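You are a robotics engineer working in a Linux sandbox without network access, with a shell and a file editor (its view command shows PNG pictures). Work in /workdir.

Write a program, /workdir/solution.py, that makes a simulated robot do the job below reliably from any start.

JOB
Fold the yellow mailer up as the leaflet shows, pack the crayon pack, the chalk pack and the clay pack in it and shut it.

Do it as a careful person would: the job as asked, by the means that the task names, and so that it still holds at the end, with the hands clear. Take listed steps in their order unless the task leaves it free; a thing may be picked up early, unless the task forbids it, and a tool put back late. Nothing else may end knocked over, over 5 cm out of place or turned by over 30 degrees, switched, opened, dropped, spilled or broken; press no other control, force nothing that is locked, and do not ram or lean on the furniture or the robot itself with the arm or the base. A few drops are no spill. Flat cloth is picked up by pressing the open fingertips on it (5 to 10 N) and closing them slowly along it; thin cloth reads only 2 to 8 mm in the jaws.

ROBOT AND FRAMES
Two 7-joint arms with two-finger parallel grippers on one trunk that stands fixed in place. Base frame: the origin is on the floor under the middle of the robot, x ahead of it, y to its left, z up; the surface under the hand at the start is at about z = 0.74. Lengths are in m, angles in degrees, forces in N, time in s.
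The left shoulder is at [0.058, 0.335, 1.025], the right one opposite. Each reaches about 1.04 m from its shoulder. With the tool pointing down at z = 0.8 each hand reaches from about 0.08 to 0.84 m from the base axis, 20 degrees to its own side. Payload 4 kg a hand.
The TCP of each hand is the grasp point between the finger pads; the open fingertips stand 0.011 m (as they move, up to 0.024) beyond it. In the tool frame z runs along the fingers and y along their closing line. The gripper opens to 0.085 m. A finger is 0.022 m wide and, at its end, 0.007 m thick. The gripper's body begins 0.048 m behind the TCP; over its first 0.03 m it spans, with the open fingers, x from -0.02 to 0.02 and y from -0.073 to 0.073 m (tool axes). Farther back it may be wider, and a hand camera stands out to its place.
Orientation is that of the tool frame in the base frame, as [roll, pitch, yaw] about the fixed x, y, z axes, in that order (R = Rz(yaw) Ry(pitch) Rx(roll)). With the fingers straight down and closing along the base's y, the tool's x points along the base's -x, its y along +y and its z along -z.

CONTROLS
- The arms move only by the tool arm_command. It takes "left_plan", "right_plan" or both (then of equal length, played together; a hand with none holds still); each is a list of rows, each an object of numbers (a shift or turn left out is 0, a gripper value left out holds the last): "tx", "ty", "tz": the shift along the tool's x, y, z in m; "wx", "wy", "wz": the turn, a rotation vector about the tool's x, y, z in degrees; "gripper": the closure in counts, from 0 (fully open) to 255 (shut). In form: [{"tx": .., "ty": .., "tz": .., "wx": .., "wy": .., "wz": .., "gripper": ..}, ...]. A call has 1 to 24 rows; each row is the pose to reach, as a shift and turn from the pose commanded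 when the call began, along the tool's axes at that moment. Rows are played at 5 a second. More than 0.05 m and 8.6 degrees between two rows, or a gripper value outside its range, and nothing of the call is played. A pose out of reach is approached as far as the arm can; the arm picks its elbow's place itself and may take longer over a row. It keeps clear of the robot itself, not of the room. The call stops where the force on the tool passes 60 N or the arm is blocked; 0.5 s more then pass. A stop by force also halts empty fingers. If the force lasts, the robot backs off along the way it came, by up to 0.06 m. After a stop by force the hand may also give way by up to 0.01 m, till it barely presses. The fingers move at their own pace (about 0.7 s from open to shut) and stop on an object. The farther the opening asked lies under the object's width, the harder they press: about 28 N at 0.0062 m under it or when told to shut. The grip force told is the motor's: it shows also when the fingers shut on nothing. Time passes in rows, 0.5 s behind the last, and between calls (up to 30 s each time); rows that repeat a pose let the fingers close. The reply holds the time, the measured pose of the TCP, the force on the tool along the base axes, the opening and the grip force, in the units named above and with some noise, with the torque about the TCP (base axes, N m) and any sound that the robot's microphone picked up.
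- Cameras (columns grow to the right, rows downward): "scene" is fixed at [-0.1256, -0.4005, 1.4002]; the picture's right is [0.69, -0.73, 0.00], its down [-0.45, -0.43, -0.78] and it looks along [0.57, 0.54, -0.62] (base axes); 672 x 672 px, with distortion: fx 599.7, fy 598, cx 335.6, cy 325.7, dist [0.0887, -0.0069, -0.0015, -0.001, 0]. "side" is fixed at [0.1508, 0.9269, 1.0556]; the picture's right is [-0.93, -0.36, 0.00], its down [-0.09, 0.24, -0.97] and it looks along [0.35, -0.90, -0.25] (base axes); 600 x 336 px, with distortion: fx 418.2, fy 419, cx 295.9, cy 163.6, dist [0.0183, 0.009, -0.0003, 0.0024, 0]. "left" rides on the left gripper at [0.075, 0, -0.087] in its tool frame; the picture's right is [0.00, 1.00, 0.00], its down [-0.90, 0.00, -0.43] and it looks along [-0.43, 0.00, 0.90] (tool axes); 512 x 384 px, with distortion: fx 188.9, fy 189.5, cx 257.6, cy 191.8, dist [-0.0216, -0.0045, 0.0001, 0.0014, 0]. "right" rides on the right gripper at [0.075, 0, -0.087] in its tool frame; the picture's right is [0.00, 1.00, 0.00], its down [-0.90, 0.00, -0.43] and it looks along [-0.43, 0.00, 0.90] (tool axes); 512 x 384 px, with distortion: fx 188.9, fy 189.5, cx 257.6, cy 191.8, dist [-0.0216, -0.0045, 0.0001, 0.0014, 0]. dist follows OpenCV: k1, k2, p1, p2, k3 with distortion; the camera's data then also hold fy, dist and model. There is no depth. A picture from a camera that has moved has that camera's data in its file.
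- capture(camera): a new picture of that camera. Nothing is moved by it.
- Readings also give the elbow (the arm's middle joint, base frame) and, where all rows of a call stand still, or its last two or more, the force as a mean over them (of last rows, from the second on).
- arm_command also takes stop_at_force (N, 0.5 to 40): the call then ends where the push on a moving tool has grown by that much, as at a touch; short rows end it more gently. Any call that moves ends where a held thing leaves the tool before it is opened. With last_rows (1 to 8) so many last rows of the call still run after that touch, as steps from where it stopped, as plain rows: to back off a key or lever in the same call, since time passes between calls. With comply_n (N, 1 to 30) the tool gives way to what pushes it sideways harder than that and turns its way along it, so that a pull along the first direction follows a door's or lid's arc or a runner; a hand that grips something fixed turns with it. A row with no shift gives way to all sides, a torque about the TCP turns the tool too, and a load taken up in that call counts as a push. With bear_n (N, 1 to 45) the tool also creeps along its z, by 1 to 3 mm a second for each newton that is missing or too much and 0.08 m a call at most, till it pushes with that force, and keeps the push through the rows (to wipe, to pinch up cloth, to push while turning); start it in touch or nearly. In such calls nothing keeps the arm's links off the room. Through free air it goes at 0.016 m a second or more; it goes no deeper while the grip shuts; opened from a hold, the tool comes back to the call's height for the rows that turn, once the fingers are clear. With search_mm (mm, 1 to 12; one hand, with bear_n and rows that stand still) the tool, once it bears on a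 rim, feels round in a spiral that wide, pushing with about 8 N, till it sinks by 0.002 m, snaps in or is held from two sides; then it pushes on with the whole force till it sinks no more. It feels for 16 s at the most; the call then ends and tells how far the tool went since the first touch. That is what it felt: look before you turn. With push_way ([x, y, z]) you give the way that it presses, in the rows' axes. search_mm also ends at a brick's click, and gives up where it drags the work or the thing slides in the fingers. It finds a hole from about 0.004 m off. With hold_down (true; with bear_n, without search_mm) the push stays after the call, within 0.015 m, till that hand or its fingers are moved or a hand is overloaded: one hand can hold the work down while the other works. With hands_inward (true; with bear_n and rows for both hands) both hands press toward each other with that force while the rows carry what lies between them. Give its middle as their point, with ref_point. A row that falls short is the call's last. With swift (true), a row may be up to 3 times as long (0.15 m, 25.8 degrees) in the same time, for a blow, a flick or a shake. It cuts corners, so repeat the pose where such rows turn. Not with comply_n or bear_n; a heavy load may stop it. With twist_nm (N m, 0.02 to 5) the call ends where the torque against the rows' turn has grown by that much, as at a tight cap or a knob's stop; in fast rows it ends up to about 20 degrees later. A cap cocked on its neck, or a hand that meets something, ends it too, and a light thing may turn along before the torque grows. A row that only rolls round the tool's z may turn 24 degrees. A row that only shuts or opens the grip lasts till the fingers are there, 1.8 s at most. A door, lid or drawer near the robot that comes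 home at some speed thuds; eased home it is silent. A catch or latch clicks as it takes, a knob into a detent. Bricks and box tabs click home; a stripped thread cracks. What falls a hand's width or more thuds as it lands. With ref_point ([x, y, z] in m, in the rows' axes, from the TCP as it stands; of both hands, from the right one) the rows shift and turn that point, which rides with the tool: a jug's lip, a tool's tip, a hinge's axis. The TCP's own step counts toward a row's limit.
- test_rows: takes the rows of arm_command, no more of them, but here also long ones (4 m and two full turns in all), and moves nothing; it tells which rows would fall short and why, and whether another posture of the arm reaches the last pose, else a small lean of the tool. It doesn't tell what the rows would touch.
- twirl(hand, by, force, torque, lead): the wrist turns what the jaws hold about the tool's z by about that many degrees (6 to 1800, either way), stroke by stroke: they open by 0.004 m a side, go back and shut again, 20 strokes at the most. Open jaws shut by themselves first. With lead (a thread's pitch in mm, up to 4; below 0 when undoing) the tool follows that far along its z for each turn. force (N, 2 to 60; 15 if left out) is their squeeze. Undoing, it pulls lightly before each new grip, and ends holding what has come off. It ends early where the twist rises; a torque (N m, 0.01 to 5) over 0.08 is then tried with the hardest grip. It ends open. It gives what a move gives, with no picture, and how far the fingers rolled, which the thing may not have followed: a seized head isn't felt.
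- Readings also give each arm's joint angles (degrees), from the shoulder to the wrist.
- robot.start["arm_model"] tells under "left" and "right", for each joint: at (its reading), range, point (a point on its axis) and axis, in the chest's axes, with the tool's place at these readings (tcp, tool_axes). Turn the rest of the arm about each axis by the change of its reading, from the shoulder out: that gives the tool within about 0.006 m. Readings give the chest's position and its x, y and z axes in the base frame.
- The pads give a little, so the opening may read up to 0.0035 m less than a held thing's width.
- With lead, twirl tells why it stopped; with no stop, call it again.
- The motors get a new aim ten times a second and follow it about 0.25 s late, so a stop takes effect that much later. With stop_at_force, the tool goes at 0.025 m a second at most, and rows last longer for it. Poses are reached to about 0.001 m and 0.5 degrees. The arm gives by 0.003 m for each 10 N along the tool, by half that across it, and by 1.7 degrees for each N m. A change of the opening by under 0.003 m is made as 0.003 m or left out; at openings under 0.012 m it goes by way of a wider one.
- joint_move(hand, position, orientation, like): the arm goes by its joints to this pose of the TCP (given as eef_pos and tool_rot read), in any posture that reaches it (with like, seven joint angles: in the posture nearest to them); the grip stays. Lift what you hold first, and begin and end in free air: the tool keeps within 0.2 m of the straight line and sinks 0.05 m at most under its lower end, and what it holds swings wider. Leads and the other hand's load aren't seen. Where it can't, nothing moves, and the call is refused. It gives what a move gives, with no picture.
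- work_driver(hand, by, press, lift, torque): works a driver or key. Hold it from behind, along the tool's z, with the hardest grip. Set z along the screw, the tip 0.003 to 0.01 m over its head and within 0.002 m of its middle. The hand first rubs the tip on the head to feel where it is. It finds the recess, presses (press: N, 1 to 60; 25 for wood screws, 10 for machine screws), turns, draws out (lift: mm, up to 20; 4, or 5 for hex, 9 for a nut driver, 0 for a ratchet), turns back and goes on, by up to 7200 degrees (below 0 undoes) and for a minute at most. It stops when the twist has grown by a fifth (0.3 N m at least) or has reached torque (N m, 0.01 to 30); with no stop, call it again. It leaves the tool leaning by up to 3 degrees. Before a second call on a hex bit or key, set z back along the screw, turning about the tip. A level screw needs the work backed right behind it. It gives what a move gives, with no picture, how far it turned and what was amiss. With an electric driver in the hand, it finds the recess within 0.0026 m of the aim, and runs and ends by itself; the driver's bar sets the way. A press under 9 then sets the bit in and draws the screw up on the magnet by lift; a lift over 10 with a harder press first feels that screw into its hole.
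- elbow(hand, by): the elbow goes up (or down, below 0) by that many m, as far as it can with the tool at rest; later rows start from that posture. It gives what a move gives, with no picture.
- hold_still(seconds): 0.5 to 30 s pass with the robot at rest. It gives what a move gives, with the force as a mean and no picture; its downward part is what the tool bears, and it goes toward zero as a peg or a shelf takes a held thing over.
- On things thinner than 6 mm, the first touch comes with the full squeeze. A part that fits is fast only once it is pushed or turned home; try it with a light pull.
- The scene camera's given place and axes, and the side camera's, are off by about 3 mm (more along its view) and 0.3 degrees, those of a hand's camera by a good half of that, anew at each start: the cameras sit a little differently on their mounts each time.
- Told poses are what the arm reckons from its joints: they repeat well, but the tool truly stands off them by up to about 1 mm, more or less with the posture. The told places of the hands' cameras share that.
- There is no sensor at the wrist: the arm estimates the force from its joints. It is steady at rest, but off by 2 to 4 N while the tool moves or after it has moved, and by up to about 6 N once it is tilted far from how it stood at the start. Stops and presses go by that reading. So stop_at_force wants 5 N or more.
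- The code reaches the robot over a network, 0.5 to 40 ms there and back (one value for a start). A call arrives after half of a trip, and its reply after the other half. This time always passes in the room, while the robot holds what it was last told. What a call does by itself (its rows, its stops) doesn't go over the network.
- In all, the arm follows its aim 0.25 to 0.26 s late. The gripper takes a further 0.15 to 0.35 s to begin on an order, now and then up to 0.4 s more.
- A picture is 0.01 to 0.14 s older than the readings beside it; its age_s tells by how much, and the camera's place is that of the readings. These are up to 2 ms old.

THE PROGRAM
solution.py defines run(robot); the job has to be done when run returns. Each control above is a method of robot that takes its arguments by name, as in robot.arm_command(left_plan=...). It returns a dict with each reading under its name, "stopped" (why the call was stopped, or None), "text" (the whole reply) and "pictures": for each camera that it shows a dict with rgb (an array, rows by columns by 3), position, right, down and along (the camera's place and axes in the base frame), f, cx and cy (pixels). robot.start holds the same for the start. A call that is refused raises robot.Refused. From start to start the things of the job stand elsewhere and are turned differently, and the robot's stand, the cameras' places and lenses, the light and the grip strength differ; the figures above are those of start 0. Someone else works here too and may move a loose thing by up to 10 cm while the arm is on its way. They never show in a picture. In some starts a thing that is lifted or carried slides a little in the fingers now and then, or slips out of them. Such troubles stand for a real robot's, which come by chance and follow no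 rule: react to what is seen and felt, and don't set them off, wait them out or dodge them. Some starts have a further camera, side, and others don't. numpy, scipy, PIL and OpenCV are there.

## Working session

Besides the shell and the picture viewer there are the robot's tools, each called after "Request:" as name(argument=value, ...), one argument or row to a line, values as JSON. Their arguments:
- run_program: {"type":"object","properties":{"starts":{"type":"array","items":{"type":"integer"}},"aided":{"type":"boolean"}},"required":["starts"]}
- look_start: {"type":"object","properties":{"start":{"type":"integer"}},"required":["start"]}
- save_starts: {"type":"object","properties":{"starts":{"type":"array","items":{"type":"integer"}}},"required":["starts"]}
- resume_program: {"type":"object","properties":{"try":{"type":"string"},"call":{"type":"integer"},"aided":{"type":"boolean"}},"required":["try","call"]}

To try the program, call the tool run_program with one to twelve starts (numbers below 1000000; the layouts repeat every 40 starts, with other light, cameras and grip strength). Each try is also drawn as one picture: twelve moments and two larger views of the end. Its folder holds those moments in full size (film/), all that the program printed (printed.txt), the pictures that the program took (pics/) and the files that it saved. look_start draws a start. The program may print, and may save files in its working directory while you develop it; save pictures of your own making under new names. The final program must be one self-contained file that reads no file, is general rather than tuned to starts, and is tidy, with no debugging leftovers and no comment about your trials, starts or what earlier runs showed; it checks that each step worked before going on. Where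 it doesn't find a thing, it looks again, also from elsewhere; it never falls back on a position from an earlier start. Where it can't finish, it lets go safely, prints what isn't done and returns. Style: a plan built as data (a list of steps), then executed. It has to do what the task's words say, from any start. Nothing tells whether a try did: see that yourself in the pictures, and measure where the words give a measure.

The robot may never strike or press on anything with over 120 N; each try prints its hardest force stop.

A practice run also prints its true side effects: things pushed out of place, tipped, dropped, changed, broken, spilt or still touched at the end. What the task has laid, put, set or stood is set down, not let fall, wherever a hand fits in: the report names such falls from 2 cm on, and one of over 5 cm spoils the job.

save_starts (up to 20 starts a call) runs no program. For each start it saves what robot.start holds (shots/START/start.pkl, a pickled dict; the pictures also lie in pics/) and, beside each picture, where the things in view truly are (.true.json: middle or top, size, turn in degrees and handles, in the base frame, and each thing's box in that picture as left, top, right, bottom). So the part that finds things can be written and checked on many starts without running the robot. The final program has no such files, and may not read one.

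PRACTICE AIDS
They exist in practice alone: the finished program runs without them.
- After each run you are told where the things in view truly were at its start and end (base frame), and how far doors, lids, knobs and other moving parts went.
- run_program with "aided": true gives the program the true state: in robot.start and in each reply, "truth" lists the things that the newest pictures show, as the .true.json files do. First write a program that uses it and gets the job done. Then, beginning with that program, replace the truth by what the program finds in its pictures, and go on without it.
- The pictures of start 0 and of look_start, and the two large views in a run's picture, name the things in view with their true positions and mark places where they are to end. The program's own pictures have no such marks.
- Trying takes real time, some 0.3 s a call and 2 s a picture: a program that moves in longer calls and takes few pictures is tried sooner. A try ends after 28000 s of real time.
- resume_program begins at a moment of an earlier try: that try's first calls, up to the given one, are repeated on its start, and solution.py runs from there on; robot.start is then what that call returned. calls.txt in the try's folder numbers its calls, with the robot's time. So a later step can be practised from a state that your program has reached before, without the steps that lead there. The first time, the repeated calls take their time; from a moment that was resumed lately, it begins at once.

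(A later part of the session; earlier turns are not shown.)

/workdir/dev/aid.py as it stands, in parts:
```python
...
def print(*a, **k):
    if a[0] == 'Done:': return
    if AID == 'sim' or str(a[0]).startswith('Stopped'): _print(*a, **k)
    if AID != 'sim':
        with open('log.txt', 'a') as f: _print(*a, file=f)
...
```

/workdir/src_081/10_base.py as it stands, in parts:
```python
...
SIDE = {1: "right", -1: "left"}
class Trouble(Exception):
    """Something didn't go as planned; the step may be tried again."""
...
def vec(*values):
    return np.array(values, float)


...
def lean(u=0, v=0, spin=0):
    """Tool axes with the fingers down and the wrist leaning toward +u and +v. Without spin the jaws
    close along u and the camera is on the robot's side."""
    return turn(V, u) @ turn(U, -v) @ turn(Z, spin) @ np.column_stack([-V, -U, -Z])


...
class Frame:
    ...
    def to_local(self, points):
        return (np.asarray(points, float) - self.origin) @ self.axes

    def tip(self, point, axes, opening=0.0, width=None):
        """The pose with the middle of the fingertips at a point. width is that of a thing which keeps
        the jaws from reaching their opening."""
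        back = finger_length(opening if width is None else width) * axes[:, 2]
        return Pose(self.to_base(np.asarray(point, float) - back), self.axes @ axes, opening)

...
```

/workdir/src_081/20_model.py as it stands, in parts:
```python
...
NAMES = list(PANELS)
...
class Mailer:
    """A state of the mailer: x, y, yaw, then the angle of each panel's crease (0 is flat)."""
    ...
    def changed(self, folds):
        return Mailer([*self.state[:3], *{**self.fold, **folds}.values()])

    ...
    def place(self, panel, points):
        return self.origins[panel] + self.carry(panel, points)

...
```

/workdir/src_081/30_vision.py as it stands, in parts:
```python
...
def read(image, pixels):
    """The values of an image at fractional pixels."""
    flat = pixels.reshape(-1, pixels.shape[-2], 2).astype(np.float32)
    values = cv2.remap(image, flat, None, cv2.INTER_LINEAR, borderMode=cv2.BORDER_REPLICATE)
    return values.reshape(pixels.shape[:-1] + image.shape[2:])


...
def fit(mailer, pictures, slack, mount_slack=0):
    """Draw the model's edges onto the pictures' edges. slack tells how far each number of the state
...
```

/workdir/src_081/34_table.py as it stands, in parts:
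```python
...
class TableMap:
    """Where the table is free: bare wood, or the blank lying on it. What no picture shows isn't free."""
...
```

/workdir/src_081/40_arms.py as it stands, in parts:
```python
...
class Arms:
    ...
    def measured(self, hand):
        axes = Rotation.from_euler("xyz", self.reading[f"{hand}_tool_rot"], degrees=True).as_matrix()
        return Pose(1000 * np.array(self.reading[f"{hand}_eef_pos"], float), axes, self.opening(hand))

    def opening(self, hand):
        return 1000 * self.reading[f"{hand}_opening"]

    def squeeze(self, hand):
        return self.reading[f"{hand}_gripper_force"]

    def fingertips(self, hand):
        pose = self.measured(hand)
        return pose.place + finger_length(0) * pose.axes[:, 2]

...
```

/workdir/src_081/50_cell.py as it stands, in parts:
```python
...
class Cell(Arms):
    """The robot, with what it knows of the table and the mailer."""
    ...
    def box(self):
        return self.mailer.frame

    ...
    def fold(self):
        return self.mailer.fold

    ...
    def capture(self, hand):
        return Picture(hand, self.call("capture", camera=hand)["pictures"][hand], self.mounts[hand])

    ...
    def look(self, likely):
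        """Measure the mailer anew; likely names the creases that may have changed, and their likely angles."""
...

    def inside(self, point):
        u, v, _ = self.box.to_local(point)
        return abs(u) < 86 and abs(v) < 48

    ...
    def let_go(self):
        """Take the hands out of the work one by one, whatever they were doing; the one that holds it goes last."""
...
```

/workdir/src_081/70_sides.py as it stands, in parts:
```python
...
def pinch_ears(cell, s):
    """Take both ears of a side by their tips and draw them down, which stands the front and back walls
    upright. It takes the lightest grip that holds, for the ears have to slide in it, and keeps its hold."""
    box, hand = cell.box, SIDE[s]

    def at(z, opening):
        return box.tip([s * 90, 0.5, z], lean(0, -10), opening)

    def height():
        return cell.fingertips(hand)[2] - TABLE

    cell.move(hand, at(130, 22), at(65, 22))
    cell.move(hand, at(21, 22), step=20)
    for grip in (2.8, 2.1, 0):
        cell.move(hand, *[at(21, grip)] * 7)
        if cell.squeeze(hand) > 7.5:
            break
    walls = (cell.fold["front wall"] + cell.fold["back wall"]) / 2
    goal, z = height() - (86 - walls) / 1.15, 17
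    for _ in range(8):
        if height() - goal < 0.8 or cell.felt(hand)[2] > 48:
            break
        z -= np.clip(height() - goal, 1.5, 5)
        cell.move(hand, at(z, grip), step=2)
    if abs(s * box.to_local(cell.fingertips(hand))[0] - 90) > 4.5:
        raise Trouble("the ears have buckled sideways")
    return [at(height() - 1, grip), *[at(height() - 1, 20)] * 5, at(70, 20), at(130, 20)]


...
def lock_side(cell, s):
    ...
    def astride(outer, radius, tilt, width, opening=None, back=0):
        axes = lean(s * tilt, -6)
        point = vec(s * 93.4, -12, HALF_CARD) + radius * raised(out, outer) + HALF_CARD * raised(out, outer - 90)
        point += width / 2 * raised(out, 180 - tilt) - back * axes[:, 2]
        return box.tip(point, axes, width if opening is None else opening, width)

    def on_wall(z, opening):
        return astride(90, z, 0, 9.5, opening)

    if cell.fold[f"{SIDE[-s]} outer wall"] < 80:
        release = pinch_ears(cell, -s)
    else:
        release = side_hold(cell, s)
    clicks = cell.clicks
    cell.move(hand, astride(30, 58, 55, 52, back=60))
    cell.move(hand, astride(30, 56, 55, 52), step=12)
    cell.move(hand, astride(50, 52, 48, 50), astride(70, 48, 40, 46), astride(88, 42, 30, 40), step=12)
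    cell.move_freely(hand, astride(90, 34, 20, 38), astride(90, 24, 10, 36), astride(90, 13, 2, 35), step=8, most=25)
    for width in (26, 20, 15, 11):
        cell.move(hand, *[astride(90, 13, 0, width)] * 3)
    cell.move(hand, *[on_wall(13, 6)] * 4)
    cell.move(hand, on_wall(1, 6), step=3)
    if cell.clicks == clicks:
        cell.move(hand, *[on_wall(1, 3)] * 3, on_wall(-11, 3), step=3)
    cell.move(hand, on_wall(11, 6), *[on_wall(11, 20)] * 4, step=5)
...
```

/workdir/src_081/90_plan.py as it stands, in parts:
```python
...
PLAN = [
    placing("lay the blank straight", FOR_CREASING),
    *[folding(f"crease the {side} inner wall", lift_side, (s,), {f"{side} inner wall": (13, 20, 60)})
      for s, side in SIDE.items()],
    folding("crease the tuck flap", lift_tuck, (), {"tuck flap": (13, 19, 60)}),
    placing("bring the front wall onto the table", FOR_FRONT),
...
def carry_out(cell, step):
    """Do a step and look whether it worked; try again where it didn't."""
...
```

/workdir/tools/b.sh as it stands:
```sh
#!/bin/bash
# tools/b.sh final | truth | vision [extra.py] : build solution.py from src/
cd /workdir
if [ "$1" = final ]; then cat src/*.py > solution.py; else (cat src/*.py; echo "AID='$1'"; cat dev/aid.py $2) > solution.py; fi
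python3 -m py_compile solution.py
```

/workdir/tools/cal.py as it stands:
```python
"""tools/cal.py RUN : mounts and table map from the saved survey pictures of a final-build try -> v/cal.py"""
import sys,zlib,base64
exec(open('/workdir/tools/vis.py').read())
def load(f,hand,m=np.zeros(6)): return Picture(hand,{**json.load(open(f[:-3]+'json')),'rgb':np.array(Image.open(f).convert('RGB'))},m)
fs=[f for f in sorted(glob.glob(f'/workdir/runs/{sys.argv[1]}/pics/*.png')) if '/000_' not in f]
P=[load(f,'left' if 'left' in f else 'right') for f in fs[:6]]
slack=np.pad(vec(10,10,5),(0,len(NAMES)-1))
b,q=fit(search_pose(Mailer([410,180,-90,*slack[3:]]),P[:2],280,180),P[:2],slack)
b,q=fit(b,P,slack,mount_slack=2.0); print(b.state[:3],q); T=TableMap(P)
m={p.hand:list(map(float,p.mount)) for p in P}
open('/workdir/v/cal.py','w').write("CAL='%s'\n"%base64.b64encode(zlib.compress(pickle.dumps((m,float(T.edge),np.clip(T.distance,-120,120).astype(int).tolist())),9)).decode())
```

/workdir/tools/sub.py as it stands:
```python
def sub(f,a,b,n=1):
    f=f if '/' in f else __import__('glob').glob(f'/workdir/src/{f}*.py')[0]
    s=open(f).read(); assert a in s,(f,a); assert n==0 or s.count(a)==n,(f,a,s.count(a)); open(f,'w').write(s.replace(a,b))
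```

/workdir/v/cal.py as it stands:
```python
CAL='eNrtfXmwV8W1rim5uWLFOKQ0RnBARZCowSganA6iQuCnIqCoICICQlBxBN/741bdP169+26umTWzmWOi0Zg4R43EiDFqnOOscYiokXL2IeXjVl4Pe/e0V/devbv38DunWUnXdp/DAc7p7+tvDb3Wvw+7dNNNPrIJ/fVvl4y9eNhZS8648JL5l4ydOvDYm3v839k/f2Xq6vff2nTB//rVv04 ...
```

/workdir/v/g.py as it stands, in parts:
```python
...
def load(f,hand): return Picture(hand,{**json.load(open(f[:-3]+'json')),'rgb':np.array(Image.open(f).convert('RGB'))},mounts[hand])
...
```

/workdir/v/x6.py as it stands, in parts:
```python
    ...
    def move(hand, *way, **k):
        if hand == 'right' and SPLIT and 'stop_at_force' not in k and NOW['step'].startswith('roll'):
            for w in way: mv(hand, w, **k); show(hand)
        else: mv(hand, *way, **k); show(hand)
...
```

View /workdir/v/a.png

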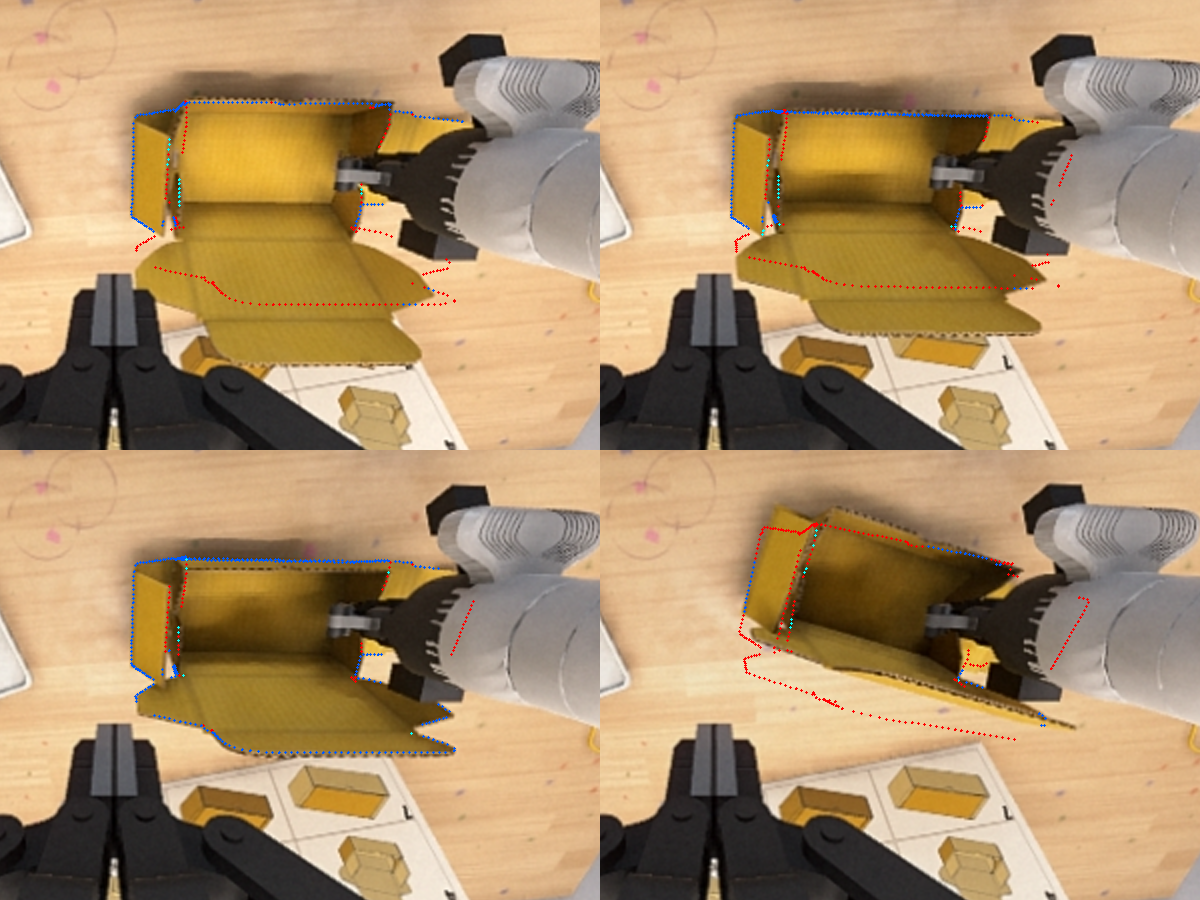

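```bash
cd /workdir && python3 - <<'E'
exec(open('tools/sub.py').read())
sub('50','''    def inside(self, point):''','''    def make_sure(self, hand, likely):
        """In the middle of a step, see with an idle hand that the mailer has stayed in its place."""
        slack = vec(10, 10, 5, *[12 * (name in likely) for name in NAMES[1:]])
        found, quality = fit(self.mailer.changed(likely), [self.capture(hand)], slack)
        if quality < 0.4 or any(np.abs(found.state - self.mailer.state)[:3] > (6, 6, 2.5)):
            raise Trouble("the mailer has moved")

    def inside(self, point):''')
sub('70','''    box, hand = cell.box, SIDE[s]

    def at(z, opening):
        return box.tip([s * 90, 0.5, z], lean(0, -10), opening)
''','''    box, hand, middle = cell.box, SIDE[s], 0.5

    def at(z, opening):
        return box.tip([s * 90, middle, z], lean(0, -10), opening)
''')
sub('70','''    cell.move(hand, at(21, 22), step=20)
''','''    cell.move(hand, at(21, 22), step=20)
    middle -= box.to_local(cell.fingertips(hand))[1] - middle  # the fingers barely span the gap between the ears
''')
sub('70','''        raise Trouble("the ears have buckled sideways")
''','''        raise Trouble("the ears have buckled sideways")
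    cell.make_sure(SIDE[-s], {"front wall": 87, "back wall": 87})
''')
sub('70','''    clicks = cell.clicks
    cell.move(hand, astride(30, 58, 55, 52, back=60))
    cell.move(hand, astride(30, 56, 55, 52), step=12)
''','''    clicks, below = cell.clicks, np.clip(cell.fold[f"{hand} outer wall"] - 15, 8, 30)
    cell.move(hand, astride(below, 58, 55, 52, back=60))
    cell.move(hand, astride(below, 56, 55, 52), step=12)
''')
E
(cat v/cal.py v/x6.py; echo "FIRST='lock the right side'; LAST='lock the right side'; MOST_ATTEMPTS=2") > v/x7.py; tools/b.sh vision v/x7.py
```

```text
(no output)
```

Request:
resume_program(
  try="081_start222",
  call=284,
  aided=true,
)

```text
start 222: the program ran to its end; ended at 484 s after 127 calls; force stops 0; side effects: none; picture: runs/088_start222/film.png
truly, at the start (base frame, m): yellow mailer middle [0.34, 0.169, 0.741], turned -105.0 degrees; crayon pack middle [0.317, -0.165, 0.753], turned -71.0 degrees; yellow mailer inside top [0.344, 0.168, 0.743], turned -105.0 degrees; chalk pack middle [0.395, -0.144, 0.753], turned -80.0 degrees; clay pack middle [0.472, -0.123, 0.753], turned -72.0 degrees; art goods tray middle [0.395, -0.144, 0.747], turned -75.0 degrees; yellow mailer back wall middle [0.416, 0.148, 0.741], turned to -0.0 degrees (shut 90.0, open 0.0); yellow mailer lid middle [0.49, 0.128, 0.741], turned to -0.0 degrees (shut 90.0, open 0.0); green plug middle [0.477, -0.327, 0.746], turned -90.0 degrees; yellow mailer left back ear middle [0.444, 0.256, 0.741], turned to 0.0 degrees (shut 90.0, open 0.0); yellow mailer left lid wing middle [0.518, 0.228, 0.741], turned to 0.0 degrees (shut 90.0, open 0.0); yellow mailer right lid wing middle [0.462, 0.028, 0.741], turned to 0.0 degrees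 (shut 90.0, open 0.0); yellow mailer right back ear middle [0.385, 0.042, 0.741], turned to 0.0 degrees (shut 90.0, open 0.0); green plug middle [0.477, -0.353, 0.746], turned -90.0 degrees; green lead middle [0.591, -0.34, 0.743]; yellow mailer tuck flap middle [0.561, 0.108, 0.741], turned to -0.0 degrees (shut 90.0, open 0.0)
truly, at the end (base frame, m): yellow mailer middle [0.446, 0.222, 0.741], turned -95.0 degrees; crayon pack middle [0.317, -0.165, 0.753], turned -71.0 degrees; yellow mailer inside top [0.45, 0.222, 0.743], turned -95.0 degrees; chalk pack middle [0.395, -0.144, 0.753], turned -80.0 degrees; clay pack middle [0.472, -0.123, 0.753], turned -72.0 degrees; yellow mailer tuck flap middle [0.492, 0.218, 0.92], turned to 20.2 degrees (shut 90.0, open 0.0); yellow mailer right lid wing middle [0.489, 0.115, 0.848], turned to 0.6 degrees (shut 90.0, open 0.0); yellow mailer left lid wing middle [0.508, 0.321, 0.848], turned to 0.1 degrees (shut 90.0, open 0.0); yellow mailer right wall top middle [0.438, 0.133, 0.8], turned to 94.4 degrees (shut 90.0, open 0.0); yellow mailer lid middle [0.499, 0.218, 0.848], turned to 0.0 degrees (shut 90.0, open 0.0); yellow mailer right outer wall middle [0.438, 0.129, 0.771], turned to 89.6 degrees (shut 90.0, open 0.0); yellow mailer right inner wall middle [0.438, 0.136, 0.771], turned to 84.9 degrees (shut 90.0, open 0.0); yellow mailer left front ear middle [0.427, 0.314, 0.769], turned to 90.2 degrees (shut 90.0, open 0.0); yellow mailer left back ear middle [0.483, 0.309, 0.77], turned to 90.1 degrees (shut 90.0, open 0.0); yellow mailer left inner wall middle [0.463, 0.407, 0.754], turned to 22.6 degrees (shut 90.0, open 0.0); yellow mailer left wall top middle [0.46, 0.378, 0.742], turned to 0.6 degrees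 (shut 90.0, open 0.0)
truly, parts that move: yellow mailer back wall turns from 90 (shut) to 0 (open) degrees: -0 at the start, -0 to 87.6 on the way, 87.6 at the end; yellow mailer lid turns from 90 (shut) to 0 (open) degrees: -0 at the start, -0 to -0 on the way, 0 at the end; yellow mailer left back ear turns from 90 (shut) to 0 (open) degrees: 0 at the start, 0 to 96.3 on the way, 90.1 at the end; yellow mailer left lid wing turns from 90 (shut) to 0 (open) degrees: 0 at the start, 0 to 0.1 on the way, 0.1 at the end; yellow mailer right lid wing turns from 90 (shut) to 0 (open) degrees: 0 at the start, 0 to 0.7 on the way, 0.6 at the end; yellow mailer right back ear turns from 90 (shut) to 0 (open) degrees: 0 at the start, 0 to 91.1 on the way, 89.6 at the end; yellow mailer tuck flap turns from 90 (shut) to 0 (open) degrees: -0 at the start, -0 to 20.3 on the way, 20.2 at the end; yellow mailer right inner wall turns from 90 (shut) to 0 (open) degrees: 4.6 at the start, 4.6 to 109.7 on the way, 84.9 at the end
```

```bash
cd /workdir && cat runs/088_start222/log.txt | cut -c1-160
```

```text
[7 435s F3] start: [447. 223. -95.] bw=70 row=22 | q0.92 [ 1.  -0.9  0.3] 
model row=22 rwt=85 riw=4 fw=75 bw=70 rfe=89 rbe=89
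  12 left [-1.  1. -0.] fw=74 bw=71 rfe=91 tip [-89.  -0.  65.] R [-0.  0.  1.] 0 L [-1. -1.  3.]
  17 left [-1.  1. -0.] fw=74 bw=71 rfe=91 rbe=91 tip [-89.   0.  21.] R [-1.  0.  1.] 0 L [-2. -1.  1.]
  22 left [-1.  1. -0.] fw=74 bw=71 rfe=91 rbe=91 tip [-90.   1.  21.] R [-1.  0.  2.] 0 L [-2. -1.  1.]
  27 left [-1.  1. -0.] fw=75 bw=72 rfe=91 rbe=91 tip [-87.   1.  20.] R [-1.  0.  2.] 0 L [-0. -6. 19.]
  32 left [-1.  2. -0.] fw=83 bw=79 rfe=91 rbe=91 tip [-88.   1.  14.] R [-1.  0.  1.] 0 L [-2. -5. 17.]
  37 left [-1.  2. -0.] fw=89 bw=85 rfe=91 rbe=91 tip [-89.   1.   9.] R [-0.  0.  1.] 0 L [-3. -4. 16.]
  43 right [-1.  1. -0.] row=18 rwt=87 riw=5 fw=91 bw=87 rfe=91 tip [184. -19.  61.] R [-2. -2.  1.] 52 L [-3. -3. 13.]
  48 right [-1.  2. -0.] row=19 rwt=111 riw=7 fw=91 rfe=91 rbe=91 tip [133. -14.  26.] R [-3. -1.  3.] 52 L [-3. -3. 13.]
  53 right [-1.  2. -0.] row=84 rwt=89 riw=5 rfe=91 rbe=91 tip [ 80. -14.  52.] R [ 0. -1.  3.] 40 L [-3. -3. 12.]
   [54] stopped in row 4 (right hand): the held thing left the tool; the commanded pose is now the measured one
  59 right [-1.  1. -0.] row=89 rwt=98 riw=51 fw=91 rfe=90 rbe=90 tip [ 77. -12.  14.] R [-2.  1.  2.] 36 L [-2. -4. 12.]
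  64 right [-1.  1. -0.] row=89 rwt=98 riw=61 fw=91 rfe=90 rbe=90 tip [ 82. -12.  14.] R [-3.  0. -0.] 27 L [-2. -4. 12.]
  69 right [-0. -1. -0.] row=89 rwt=92 riw=72 fw=91 rfe=89 rbe=90 tip [ 85. -12.  15.] R [-1. -0.  0.] 24 L [-1. -3. 12.]
  74 right [-0. -1. -0.] row=89 rwt=81 riw=87 fw=91 rfe=89 rbe=90 tip [ 88. -12.  15.] R [-2.  0.  2.] 20 L [-1. -3. 12.]
  79 right [-1. -1. -0.] row=90 rwt=70 riw=108 fw=91 rfe=90 rbe=90 tip [ 91. -12.  14.] R [ 1. -1.  2.] 11 L [-1. -3. 11.]
  84 right [-1. -1. -0.] row=90 rwt=70 riw=110 fw=91 rfe=90 rbe=90 tip [ 92. -12.  14.] R [ 2. -1.  2.] 9 L [-2. -3. 11.]
  89 right [-1. -1. -0.] row=90 rwt=72 riw=108 fw=91 rfe=90 rbe=90 tip [ 92. -12.  13.] R [ 7. -5. 19.] 9 L [-2. -3. 11.]
   [90] heard: click
  94 right [-1. -1. -0.] row=90 rwt=81 riw=99 fw=91 rfe=90 rbe=90 tip [ 92. -12.  12.] R [12. -9. 36.] 9 L [-2. -2. 10.]
  99 right [-1. -0. -0.] row=90 rwt=84 riw=96 fw=91 rfe=89 rbe=89 tip [ 90. -12.  12.] R [-2.  0. -0.] 20 L [-1. -4. 12.]
  104 right [-1. -0. -0.] row=90 rwt=84 riw=96 rfe=89 rbe=89 tip [ 90. -12.  77.] R [-1. -0.  1.] 0 L [-1. -3. 11.]
  109 right [-1. -0. -0.] row=90 rwt=94 riw=86 rbe=90 tip [ 88. -12.  62.] R [ 2. -4. 21.] 0 L [-1. -3. 11.]
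  114 right [-1. -0. -0.] row=90 rwt=94 riw=85 rbe=90 tip [ 89. -12.  69.] R [-1.  0.  0.] 0 L [-1. -3. 11.]
  119 right [-1. -0. -0.] rwt=94 fw=91 bw=88 tip [ 90. -12. 130.] R [-1.  1.  0.] 0 L [-1. -3. 11.]
  124 left [-2.  0. -0.] row=90 rwt=94 riw=85 fw=91 rbe=90 tip [-90.   1. 131.] R [-1.  1.  0.] 0 L [ 0. -1.  1.]
[127 484s F39] lock the right side: [446.2 222.2 -95. ] fw=91 bw=87 row=90 rwt=94 riw=85 | q0.94 [ 0.7 -1.1  0. ] rwt+11
```

```bash
cd /workdir && cat > v/x8.py <<'E'
def run(robot):
    cell = Cell(robot); here = cell.measured('left')
    for g in (4.9, 4.2, 3.8, 3.5, 3.15, 2.8, 2.1, 0):
        cell.move('left', *[here._replace(opening=g)] * 7); print('', g, round(cell.opening('left'), 1), cell.squeeze('left'))
E
tools/b.sh vision v/x8.py; python3 - <<'E'
import pickle,glob
for d in sorted(glob.glob('/workdir/runs/07[23]*')):
    try: T=pickle.load(open(d+'/trace.pkl','rb'))
    except: continue
    P=[t for t in T if 'pinch_ears' in t['who']]
    print(d[14:],[(round(85.2*(1-t['rows']['left']['gripper']/255),1),round(t['pose']['left'][2],1),t['grip']['left']) for t in P[1:5]], max(t['grip']['left'] for t in T))
E
```

```text
073_start101 [(22.0, 21.9, 0.1), (2.8, 2.7, 12.6), (2.8, 3.3, 12.3), (2.8, 3.3, 12.2)] 33.5
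073_start105 [(22.0, 22.1, 0.0), (2.8, 2.9, 12.3), (2.8, 2.9, 12.0), (2.8, 3.2, 11.5)] 33.6
073_start152 [(22.0, 22.1, 0.2), (2.8, 2.9, 11.3), (2.8, 3.1, 11.2), (2.8, 3.1, 11.1)] 31.8
073_start84 [(22.0, 22.1, 0.0), (2.8, 2.9, 12.7), (2.8, 3.2, 12.6), (2.8, 3.2, 13.1)] 34.7
073_start98 [(22.0, 22.1, 0.1), (2.8, 3.2, 7.7), (2.8, 3.2, 7.9), (2.8, 3.2, 7.9)] 24.0
```

Request:
resume_program(
  try="081_start222",
  call=249,
)

```text
start 222: the program ran to its end; ended at 383 s after 8 calls; force stops 0; side effects: kit box left front ear is still touched; kit box left back ear is still touched; picture: runs/089_start222/film.png
truly, at the start (base frame, m): yellow mailer middle [0.34, 0.169, 0.741], turned -105.0 degrees; crayon pack middle [0.317, -0.165, 0.753], turned -71.0 degrees; yellow mailer inside top [0.344, 0.168, 0.743], turned -105.0 degrees; chalk pack middle [0.395, -0.144, 0.753], turned -80.0 degrees; clay pack middle [0.472, -0.123, 0.753], turned -72.0 degrees; art goods tray middle [0.395, -0.144, 0.747], turned -75.0 degrees; yellow mailer back wall middle [0.416, 0.148, 0.741], turned to -0.0 degrees (shut 90.0, open 0.0); yellow mailer lid middle [0.49, 0.128, 0.741], turned to -0.0 degrees (shut 90.0, open 0.0); green plug middle [0.477, -0.327, 0.746], turned -90.0 degrees; yellow mailer left back ear middle [0.444, 0.256, 0.741], turned to 0.0 degrees (shut 90.0, open 0.0); yellow mailer left lid wing middle [0.518, 0.228, 0.741], turned to 0.0 degrees (shut 90.0, open 0.0); yellow mailer right lid wing middle [0.462, 0.028, 0.741], turned to 0.0 degrees (shut 90.0, open 0.0); yellow mailer right back ear middle [0.385, 0.042, 0.741], turned to 0.0 degrees (shut 90.0, open 0.0); green plug middle [0.477, -0.353, 0.746], turned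 -90.0 degrees; green lead middle [0.591, -0.34, 0.743]; yellow mailer tuck flap middle [0.561, 0.108, 0.741], turned to -0.0 degrees (shut 90.0, open 0.0)
truly, at the end (base frame, m): yellow mailer middle [0.443, 0.223, 0.741], turned -95.0 degrees; crayon pack middle [0.317, -0.165, 0.753], turned -71.0 degrees; yellow mailer inside top [0.447, 0.222, 0.743], turned -95.0 degrees; chalk pack middle [0.395, -0.144, 0.753], turned -80.0 degrees; clay pack middle [0.472, -0.123, 0.753], turned -72.0 degrees; yellow mailer left front ear middle [0.414, 0.314, 0.775], turned to 93.3 degrees (shut 90.0, open 0.0); yellow mailer left back ear middle [0.49, 0.308, 0.775], turned to 90.8 degrees (shut 90.0, open 0.0); yellow mailer left outer wall middle [0.454, 0.345, 0.742], turned to 0.0 degrees (shut 90.0, open 0.0); yellow mailer left wall top middle [0.457, 0.378, 0.742], turned to 0.7 degrees (shut 90.0, open 0.0); yellow mailer left inner wall middle [0.46, 0.407, 0.753], turned to 22.7 degrees (shut 90.0, open 0.0); yellow mailer left lid wing middle [0.537, 0.318, 0.842], turned to 0.1 degrees (shut 90.0, open 0.0); yellow mailer front wall middle [0.385, 0.228, 0.769], turned to 71.7 degrees (shut 90.0, open 0.0); yellow mailer back wall middle [0.502, 0.217, 0.769], turned to 70.3 degrees (shut 90.0, open 0.0); yellow mailer lid middle [0.527, 0.215, 0.842], turned to 0.6 degrees (shut 90.0, open 0.0); yellow mailer right back ear middle [0.473, 0.13, 0.775], turned to 91.1 degrees (shut 90.0, open 0.0); yellow mailer tuck flap middle [0.542, 0.214, 0.912], turned to 20.3 degrees (shut 90.0, open 0.0)
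truly, parts that move: yellow mailer back wall turns from 90 (shut) to 0 (open) degrees: -0 at the start, -0 to 70.3 on the way, 70.3 at the end; yellow mailer lid turns from 90 (shut) to 0 (open) degrees: -0 at the start, -0 to 0.6 on the way, 0.6 at the end; yellow mailer left back ear turns from 90 (shut) to 0 (open) degrees: 0 at the start, 0 to 94 on the way, 90.8 at the end; yellow mailer left lid wing turns from 90 (shut) to 0 (open) degrees: 0 at the start, 0 to 0.1 on the way, 0.1 at the end; yellow mailer right lid wing turns from 90 (shut) to 0 (open) degrees: 0 at the start, 0 to 1.5 on the way, 1.5 at the end; yellow mailer right back ear turns from 90 (shut) to 0 (open) degrees: 0 at the start, 0 to 91.1 on the way, 91.1 at the end; yellow mailer tuck flap turns from 90 (shut) to 0 (open) degrees: -0 at the start, -0 to 20.3 on the way, 20.3 at the end; yellow mailer right inner wall turns from 90 (shut) to 0 (open) degrees: 4.6 at the start, 4.6 to 4.6 on the way, 4.6 at the end
```

```bash
cd /workdir && cat runs/089_start222/log.txt | cut -c1-160
```

```text
 4.9 4.1 0.2
 4.2 4.1 0.0
 3.8 4.1 0.0
 3.5 4.1 0.1
 3.15 4.1 0.0
 2.8 4.1 0.1
 2.1 2.9 23.0
 0 2.9 23.0
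```

```bash
cd /workdir && python3 - <<'E'
exec(open('tools/sub.py').read())
sub('70','''    for grip in (2.8, 2.1, 0):
        cell.move(hand, *[at(21, grip)] * 7)
''','''    for grip in (3.5, 2.8, 2.1, 0):
        cell.move(hand, *[at(21, 9)] * 3, *[at(21, grip)] * 7)
''')
E
cat > v/x9.py <<'E'
def run(robot):
    cell = Cell(robot)
    mounts, edge, distance = pickle.loads(zlib.decompress(base64.b64decode(CAL)))
    cell.table = TableMap.__new__(TableMap); cell.table.edge, cell.table.distance = edge, np.array(distance, np.float32); cell.mounts.update({h: np.array(m) for h, m in mounts.items()})
    names = [s.name for s in PLAN]; i = names.index('lock the right side'); f = {}
    for s in PLAN[:i]: f.update(s.likely); cell.berth = s.arguments[0] if s.act is drag else cell.berth
    cell.mailer = Mailer([444.3, 221.8, -95] + [0] * 16).changed({**f, 'front wall': 72, 'back wall': 71, 'right outer wall': 47, 'right wall top': 48, 'right inner wall': 20})
    cell.last_moved = 'left'; cell.aim['left'] = cell.aim['left']._replace(opening=2.8)
    try: cell.make_sure('right', {"front wall": 87, "back wall": 87})
    except Trouble as t: print('Trouble', t); cell.let_go()
    cell.look(PLAN[i].likely)
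    for s in PLAN[i:i + 4]: carry_out(cell, s)
E
cat v/cal.py v/x9.py > v/x7.py; tools/b.sh vision v/x7.py
```

```text
(no output)
```

Request:
resume_program(
  try="081_start222",
  call=253,
  aided=true,
)

```text
start 222: the program ran to its end; ended at 534 s after 94 calls; force stops 0; side effects: none; picture: runs/090_start222/film.png
truly, at the start (base frame, m): yellow mailer middle [0.34, 0.169, 0.741], turned -105.0 degrees; crayon pack middle [0.317, -0.165, 0.753], turned -71.0 degrees; yellow mailer inside top [0.344, 0.168, 0.743], turned -105.0 degrees; chalk pack middle [0.395, -0.144, 0.753], turned -80.0 degrees; clay pack middle [0.472, -0.123, 0.753], turned -72.0 degrees; art goods tray middle [0.395, -0.144, 0.747], turned -75.0 degrees; yellow mailer back wall middle [0.416, 0.148, 0.741], turned to -0.0 degrees (shut 90.0, open 0.0); yellow mailer lid middle [0.49, 0.128, 0.741], turned to -0.0 degrees (shut 90.0, open 0.0); green plug middle [0.477, -0.327, 0.746], turned -90.0 degrees; yellow mailer left back ear middle [0.444, 0.256, 0.741], turned to 0.0 degrees (shut 90.0, open 0.0); yellow mailer left lid wing middle [0.518, 0.228, 0.741], turned to 0.0 degrees (shut 90.0, open 0.0); yellow mailer right lid wing middle [0.462, 0.028, 0.741], turned to 0.0 degrees (shut 90.0, open 0.0); yellow mailer right back ear middle [0.385, 0.042, 0.741], turned to 0.0 degrees (shut 90.0, open 0.0); green plug middle [0.477, -0.353, 0.746], turned -90.0 degrees; green lead middle [0.591, -0.34, 0.743]; yellow mailer tuck flap middle [0.561, 0.108, 0.741], turned to -0.0 degrees (shut 90.0, open 0.0)
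truly, at the end (base frame, m): yellow mailer middle [0.446, 0.222, 0.741], turned -95.0 degrees; crayon pack middle [0.317, -0.165, 0.753], turned -71.0 degrees; yellow mailer inside top [0.45, 0.222, 0.743], turned -95.0 degrees; chalk pack middle [0.395, -0.144, 0.753], turned -80.0 degrees; clay pack middle [0.472, -0.123, 0.753], turned -72.0 degrees; yellow mailer tuck flap middle [0.487, 0.219, 0.92], turned to 20.2 degrees (shut 90.0, open 0.0); yellow mailer left lid wing middle [0.504, 0.321, 0.848], turned to 0.1 degrees (shut 90.0, open 0.0); yellow mailer right lid wing middle [0.487, 0.115, 0.848], turned to -0.4 degrees (shut 90.0, open 0.0); yellow mailer left wall top middle [0.453, 0.312, 0.8], turned to 94.4 degrees (shut 90.0, open 0.0); yellow mailer right wall top middle [0.439, 0.133, 0.8], turned to 94.1 degrees (shut 90.0, open 0.0); yellow mailer lid middle [0.496, 0.218, 0.848], turned to 0.4 degrees (shut 90.0, open 0.0); yellow mailer left outer wall middle [0.454, 0.316, 0.771], turned to 89.6 degrees (shut 90.0, open 0.0); yellow mailer right outer wall middle [0.438, 0.129, 0.771], turned to 89.5 degrees (shut 90.0, open 0.0); yellow mailer left inner wall middle [0.453, 0.309, 0.771], turned to 84.9 degrees (shut 90.0, open 0.0); yellow mailer right inner wall middle [0.439, 0.136, 0.771], turned to 85.2 degrees (shut 90.0, open 0.0); yellow mailer right front ear middle [0.411, 0.135, 0.769], turned to 89.4 degrees (shut 90.0, open 0.0)
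truly, parts that move: yellow mailer back wall turns from 90 (shut) to 0 (open) degrees: -0 at the start, -0 to 92.1 on the way, 89.4 at the end; yellow mailer lid turns from 90 (shut) to 0 (open) degrees: -0 at the start, -0 to 0.6 on the way, 0.4 at the end; yellow mailer left back ear turns from 90 (shut) to 0 (open) degrees: 0 at the start, 0 to 109.8 on the way, 89.9 at the end; yellow mailer left lid wing turns from 90 (shut) to 0 (open) degrees: 0 at the start, 0 to 0.1 on the way, 0.1 at the end; yellow mailer right lid wing turns from 90 (shut) to 0 (open) degrees: 0 at the start, -0.4 to 0 on the way, -0.4 at the end; yellow mailer right back ear turns from 90 (shut) to 0 (open) degrees: 0 at the start, 0 to 91.1 on the way, 89.4 at the end; yellow mailer tuck flap turns from 90 (shut) to 0 (open) degrees: -0 at the start, -0 to 20.3 on the way, 20.2 at the end; yellow mailer left front ear turns from 90 (shut) to 0 (open) degrees: 122.7 at the start, 87.9 to 122.7 on the way, 89.9 at the end
```

```bash
cd /workdir && cat runs/090_start222/log.txt | cut -c1-200; python3 - <<'E'
import pickle,glob
T=pickle.load(open('/workdir/runs/090_start222/trace.pkl','rb'))
P=[t for t in T if 'pinch_ears' in t['who']]
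print([(round(85.2*(1-t['rows']['left']['gripper']/255),1),round(t['pose']['left'][2],1),t['grip']['left'],round(t['force']['left'][2])) for t in P])
E
```

```text
Trouble the mailer has moved
[10 385s F3] start: [ 424.6  236.6 -108. ] rfe=78 rwt=59 riw=5 lfe=94 lbe=94 liw=23 | q0.93 [ 0.9 -0.6 -0. ] rfe+11 row+4 rwt-57 riw+56
[20 407s F3] bring the mailer back: [448.  223.3 -95. ] rfe=78 row=46 rwt=59 riw=4 lfe=94 | q0.93 [ 0.5 -0.9  0.2] rfe+11 row+5 rwt-57 riw+55 lfe-4
   [39] heard: click
[48 457s F21] bring the mailer back: [447.1 223.  -95. ] fw=84 bw=87 row=90 rwt=94 riw=85 | q0.95 [ 0.5 -0.6  0.4] rwt+11
[63 486s F33] roll the left side over: [446.  222.9 -95. ] fw=91 rwt=94 low=43 lwt=56 liw=26 | q0.91 [ 0.7 -1.8  0.2] fw-7 liw+4
   [76] heard: click
[87 523s F35] lock the left side: [446.2 222.9 -95. ] fw=91 low=90 lwt=95 liw=84 | q0.92 [ 0.9 -1.9  0.3] liw+5
[94 534s F34] press the sides' tops flat: [446. 222. -95.] bw=90 liw=85 | q0.88 [ 1.  -0.4  0.4] 
[(22.0, 22.0, 0.0, 2), (22.0, 22.0, 0.0, 2), (3.5, 3.5, 0.1, 2), (2.8, 3.2, 0.0, 2), (2.1, 2.9, 23.2, 2), (2.1, 3.2, 23.2, 20), (2.1, 3.2, 23.5, 17), (2.1, 3.2, 23.8, 13)]
```

```bash
cd /workdir && python3 - <<'E'
exec(open('tools/sub.py').read())
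sub('70','''    for grip in (3.5, 2.8, 2.1, 0):
        cell.move(hand, *[at(21, 9)] * 3, *[at(21, grip)] * 7)
''','''    for grip in (2.8, 2.1, 0):
        cell.move(hand, *[at(21, grip)] * 7)
''')
E
tools/b.sh final; awk 'length>120' solution.py; diff solution_081.py solution.py; cp solution.py solution_091.py; rm -rf src_091; cp -r src src_091; ls runs | grep -oE 'start[0-9]+' | sort -u | grep -E 'start2[4-9][0-9]'
```

```text
745a746,752
>     def make_sure(self, hand, likely):
>         """In the middle of a step, see with an idle hand that the mailer has stayed in its place."""
>         slack = vec(10, 10, 5, *[12 * (name in likely) for name in NAMES[1:]])
>         found, quality = fit(self.mailer.changed(likely), [self.capture(hand)], slack)
>         if quality < 0.4 or any(np.abs(found.state - self.mailer.state)[:3] > (6, 6, 2.5)):
>             raise Trouble("the mailer has moved")
> 
1098c1105
<     box, hand = cell.box, SIDE[s]
---
>     box, hand, middle = cell.box, SIDE[s], 0.5
1101c1108
<         return box.tip([s * 90, 0.5, z], lean(0, -10), opening)
---
>         return box.tip([s * 90, middle, z], lean(0, -10), opening)
1107a1115
>     middle -= box.to_local(cell.fingertips(hand))[1] - middle  # the fingers barely span the gap between the ears
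1120a1129
>     cell.make_sure(SIDE[-s], {"front wall": 87, "back wall": 87})
1146,1148c1155,1157
<     clicks = cell.clicks
<     cell.move(hand, astride(30, 58, 55, 52, back=60))
<     cell.move(hand, astride(30, 56, 55, 52), step=12)
---
>     clicks, below = cell.clicks, np.clip(cell.fold[f"{hand} outer wall"] - 15, 8, 30)
>     cell.move(hand, astride(below, 58, 55, 52, back=60))
>     cell.move(hand, astride(below, 56, 55, 52), step=12)
```

Request:
run_program(
  starts=[244,245,252,262,264,265,266,267,270,273,274,279],
)

```text
start 244: the program ran to its end; ended at 767 s after 496 calls; force stops 0; side effects: none; picture: runs/091_start244/film.png
truly, at the start (base frame, m): yellow mailer middle [0.351, 0.32, 0.741], turned -83.0 degrees; crayon pack middle [0.348, -0.045, 0.753], turned -80.0 degrees; yellow mailer inside top [0.355, 0.321, 0.743], turned -83.0 degrees; chalk pack middle [0.428, -0.037, 0.753], turned -89.0 degrees; clay pack middle [0.507, -0.029, 0.753], turned -81.0 degrees; art goods tray middle [0.428, -0.037, 0.747], turned -84.0 degrees; yellow mailer left lid wing middle [0.491, 0.443, 0.741], turned to 0.0 degrees (shut 90.0, open 0.0); yellow mailer left back ear middle [0.413, 0.44, 0.741], turned to 0.0 degrees (shut 90.0, open 0.0); yellow mailer right inner wall middle [0.375, 0.134, 0.741], turned to -0.0 degrees (shut 90.0, open 0.0); yellow mailer left inner wall middle [0.326, 0.506, 0.741], turned to -0.0 degrees (shut 90.0, open 0.0); yellow mailer left wall top middle [0.33, 0.475, 0.741], turned to -0.0 degrees (shut 90.0, open 0.0); green plug middle [0.527, -0.227, 0.746], turned -90.0 degrees; yellow mailer left outer wall middle [0.335, 0.442, 0.741], turned to -0.0 degrees (shut 90.0, open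 0.0); yellow mailer right wall top middle [0.371, 0.165, 0.741], turned to -0.0 degrees (shut 90.0, open 0.0); yellow mailer lid middle [0.505, 0.34, 0.741], turned to -0.0 degrees (shut 90.0, open 0.0); green plug middle [0.527, -0.253, 0.746], turned -90.0 degrees
truly, at the end (base frame, m): yellow mailer middle [0.462, 0.195, 0.741], turned -95.0 degrees; crayon pack middle [0.468, 0.242, 0.751], turned -6.0 degrees; yellow mailer inside top [0.466, 0.195, 0.743], turned -95.0 degrees; chalk pack middle [0.464, 0.144, 0.751], turned -3.0 degrees; clay pack middle [0.465, 0.19, 0.751], turned -6.0 degrees; yellow mailer left wall top middle [0.47, 0.285, 0.8], turned to 94.7 degrees (shut 90.0, open 0.0); yellow mailer right wall top middle [0.453, 0.106, 0.8], turned to 93.9 degrees (shut 90.0, open 0.0); yellow mailer left lid wing middle [0.471, 0.276, 0.777], turned to 93.7 degrees (shut 90.0, open 0.0); yellow mailer left outer wall middle [0.47, 0.289, 0.771], turned to 89.6 degrees (shut 90.0, open 0.0); yellow mailer right lid wing middle [0.456, 0.115, 0.777], turned to 93.2 degrees (shut 90.0, open 0.0); yellow mailer left front ear middle [0.442, 0.288, 0.77], turned to 89.4 degrees (shut 90.0, open 0.0); yellow mailer left inner wall middle [0.47, 0.281, 0.771], turned to 84.6 degrees (shut 90.0, open 0.0); yellow mailer right outer wall middle [0.453, 0.102, 0.771], turned to 89.6 degrees (shut 90.0, open 0.0); yellow mailer right front ear middle [0.425, 0.108, 0.77], turned to 89.4 degrees (shut 90.0, open 0.0); yellow mailer right inner wall middle [0.454, 0.109, 0.771], turned to 85.4 degrees (shut 90.0, open 0.0); yellow mailer left back ear middle [0.497, 0.283, 0.769], turned to 89.4 degrees (shut 90.0, open 0.0)
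truly, parts that move: yellow mailer left lid wing turns from 90 (shut) to 0 (open) degrees: 0 at the start, 0 to 172 on the way, 93.7 at the end; yellow mailer left back ear turns from 90 (shut) to 0 (open) degrees: 0 at the start, -15.8 to 172 on the way, 89.4 at the end; yellow mailer right inner wall turns from 90 (shut) to 0 (open) degrees: -0 at the start, -0.1 to 108.6 on the way, 85.4 at the end; yellow mailer left inner wall turns from 90 (shut) to 0 (open) degrees: -0 at the start, -0.1 to 100.8 on the way, 84.6 at the end; yellow mailer left wall top turns from 90 (shut) to 0 (open) degrees: -0 at the start, -0 to 106.8 on the way, 94.7 at the end; yellow mailer left outer wall turns from 90 (shut) to 0 (open) degrees: -0 at the start, -0.1 to 90.4 on the way, 89.6 at the end; yellow mailer right wall top turns from 90 (shut) to 0 (open) degrees: -0 at the start, -0 to 106.7 on the way, 93.9 at the end; yellow mailer lid turns from 90 (shut) to 0 (open) degrees: -0 at the start, -13.5 to 91.5 on the way, 91.5 at the end
Done: lay the blank straight
Done: crease the right inner wall
Done: crease the left inner wall
Done: crease the tuck flap
Done: bring the front wall onto the table
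Done: crease the front wall
Done: fold the front wall up
Done: bring the tuck flap within reach
Done: fold the back wall up
Done: bring the sides within reach
Done: fold the right front ear in
Done: fold the right back ear in
Done: fold the left front ear in
Done: fold the left back ear in
Done: push the walls upright
Done: roll the right side over
Done: lock the right side
Done: roll the left side over
Done: lock the left side
Done: press the sides' tops flat
Done: turn the wrists back
Done: bring the box near the packs
Done: fold the right wing in
Done: fold the left wing in
Done: pack the crayon pack
Done: push the crayon pack aside
Done: pack the chalk pack
Done: push the chalk pack aside
Done: pack the clay pack
Done: turn the wrists back
Done: fold the tuck flap
Done: shut the lid

start 245: the program ran to its end; ended at 734 s after 470 calls; force stops 0; side effects: none; picture: runs/091_start245/film.png
truly, at the start (base frame, m): yellow mailer middle [0.426, 0.06, 0.741], turned -112.0 degrees; crayon pack middle [0.413, -0.281, 0.753], turned -74.0 degrees; yellow mailer inside top [0.43, 0.058, 0.743], turned -112.0 degrees; chalk pack middle [0.492, -0.264, 0.753], turned -83.0 degrees; clay pack middle [0.57, -0.247, 0.753], turned -75.0 degrees; yellow mailer back wall middle [0.499, 0.03, 0.741], turned to -0.0 degrees (shut 90.0, open 0.0); yellow mailer front wall middle [0.353, 0.089, 0.741], turned to 0.0 degrees (shut 90.0, open 0.0); yellow mailer left back ear middle [0.539, 0.134, 0.741], turned to 0.0 degrees (shut 90.0, open 0.0); yellow mailer left outer wall middle [0.472, 0.174, 0.741], turned to -0.0 degrees (shut 90.0, open 0.0); yellow mailer lid middle [0.57, 0.002, 0.741], turned to -0.0 degrees (shut 90.0, open 0.0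); yellow mailer right back ear middle [0.456, -0.072, 0.741], turned to 0.0 degrees (shut 90.0, open 0.0); yellow mailer right outer wall middle [0.38, -0.054, 0.741], turned to -0.0 degrees (shut 90.0, open 0.0); art goods tray middle [0.492, -0.264, 0.747], turned -78.0 degrees; yellow mailer left front ear middle [0.396, 0.192, 0.741], turned to -0.0 degrees (shut 90.0, open 0.0); yellow mailer left wall top middle [0.484, 0.204, 0.741], turned to -0.0 degrees (shut 90.0, open 0.0); yellow mailer left lid wing middle [0.609, 0.098, 0.741], turned to 0.0 degrees (shut 90.0, open 0.0)
truly, at the end (base frame, m): yellow mailer middle [0.462, 0.131, 0.741], turned -95.0 degrees; crayon pack middle [0.471, 0.179, 0.751], turned -14.0 degrees; yellow mailer inside top [0.466, 0.131, 0.743], turned -95.0 degrees; chalk pack middle [0.462, 0.081, 0.751], turned 2.0 degrees; clay pack middle [0.465, 0.131, 0.751], turned -7.0 degrees; yellow mailer left wall top middle [0.47, 0.221, 0.8], turned to 94.2 degrees (shut 90.0, open 0.0); yellow mailer right wall top middle [0.454, 0.041, 0.8], turned to 93.9 degrees (shut 90.0, open 0.0); yellow mailer left lid wing middle [0.47, 0.211, 0.777], turned to 93.8 degrees (shut 90.0, open 0.0); yellow mailer right lid wing middle [0.456, 0.05, 0.777], turned to 93.0 degrees (shut 90.0, open 0.0); yellow mailer left outer wall middle [0.47, 0.224, 0.771], turned to 89.6 degrees (shut 90.0, open 0.0); yellow mailer right outer wall middle [0.453, 0.038, 0.771], turned to 89.6 degrees (shut 90.0, open 0.0); yellow mailer left front ear middle [0.442, 0.223, 0.77], turned to 89.4 degrees (shut 90.0, open 0.0); yellow mailer left inner wall middle [0.469, 0.217, 0.771], turned to 85.0 degrees (shut 90.0, open 0.0); yellow mailer right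 front ear middle [0.426, 0.044, 0.77], turned to 89.4 degrees (shut 90.0, open 0.0); yellow mailer right inner wall middle [0.454, 0.045, 0.771], turned to 85.4 degrees (shut 90.0, open 0.0); yellow mailer left back ear middle [0.497, 0.218, 0.769], turned to 89.4 degrees (shut 90.0, open 0.0)
truly, parts that move: yellow mailer back wall turns from 90 (shut) to 0 (open) degrees: -0 at the start, -0 to 144.7 on the way, 91.3 at the end; yellow mailer front wall turns from 90 (shut) to 0 (open) degrees: 0 at the start, 0 to 146.5 on the way, 89.1 at the end; yellow mailer left back ear turns from 90 (shut) to 0 (open) degrees: 0 at the start, -15.2 to 172 on the way, 89.4 at the end; yellow mailer left outer wall turns from 90 (shut) to 0 (open) degrees: -0 at the start, -0.1 to 90.4 on the way, 89.6 at the end; yellow mailer lid turns from 90 (shut) to 0 (open) degrees: -0 at the start, -12.7 to 91.5 on the way, 91.5 at the end; yellow mailer right back ear turns from 90 (shut) to 0 (open) degrees: 0 at the start, -15.3 to 172 on the way, 89.4 at the end; yellow mailer right outer wall turns from 90 (shut) to 0 (open) degrees: -0 at the start, -0.1 to 95.9 on the way, 89.6 at the end; yellow mailer left front ear turns from 90 (shut) to 0 (open) degrees: -0 at the start, -25.2 to 172 on the way, 89.4 at the end
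Done: lay the blank straight
Done: crease the right inner wall
Done: crease the left inner wall
Done: crease the tuck flap
Done: bring the front wall onto the table
Done: crease the front wall
Done: fold the front wall up
Done: bring the tuck flap within reach
Done: fold the back wall up
Done: bring the sides within reach
Done: fold the right front ear in
Done: fold the right back ear in
Done: fold the left front ear in
Done: fold the left back ear in
Done: push the walls upright
Done: roll the right side over
Done: lock the right side
Done: roll the left side over
Done: lock the left side
Done: press the sides' tops flat
Done: turn the wrists back
Done: bring the box near the packs
Done: fold the right wing in
Done: fold the left wing in
Done: pack the crayon pack
Done: push the crayon pack aside
Done: pack the chalk pack
Done: push the chalk pack aside
Done: pack the clay pack
Done: turn the wrists back
Done: fold the tuck flap
Done: shut the lid

start 252: the program ran to its end; ended at 754 s after 493 calls; force stops 0; side effects: none; picture: runs/091_start252/film.png
truly, at the start (base frame, m): yellow mailer middle [0.315, 0.249, 0.741], turned -67.0 degrees; crayon pack middle [0.317, -0.128, 0.753], turned -75.0 degrees; yellow mailer inside top [0.319, 0.25, 0.743], turned -67.0 degrees; chalk pack middle [0.395, -0.113, 0.753], turned -84.0 degrees; clay pack middle [0.474, -0.097, 0.753], turned -76.0 degrees; yellow mailer lid middle [0.458, 0.31, 0.741], turned to -0.0 degrees (shut 90.0, open 0.0); yellow mailer right lid wing middle [0.499, 0.215, 0.741], turned to 0.0 degrees (shut 90.0, open 0.0); yellow mailer back wall middle [0.387, 0.28, 0.741], turned to -0.0 degrees (shut 90.0, open 0.0); yellow mailer tuck flap middle [0.525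, 0.339, 0.741], turned to -0.0 degrees (shut 90.0, open 0.0); yellow mailer right back ear middle [0.43, 0.177, 0.741], turned to 0.0 degrees (shut 90.0, open 0.0); art goods tray middle [0.395, -0.113, 0.747], turned -79.0 degrees; yellow mailer left lid wing middle [0.417, 0.405, 0.741], turned to 0.0 degrees (shut 90.0, open 0.0); mailer leaflet middle [0.749, 0.253, 0.873], turned -102.0 degrees; yellow mailer left back ear middle [0.342, 0.381, 0.741], turned to 0.0 degrees (shut 90.0, open 0.0); yellow mailer right outer wall middle [0.364, 0.136, 0.741], turned to -0.0 degrees (shut 90.0, open 0.0); yellow mailer right wall top middle [0.377, 0.106, 0.741], turned to -0.0 degrees (shut 90.0, open 0.0)
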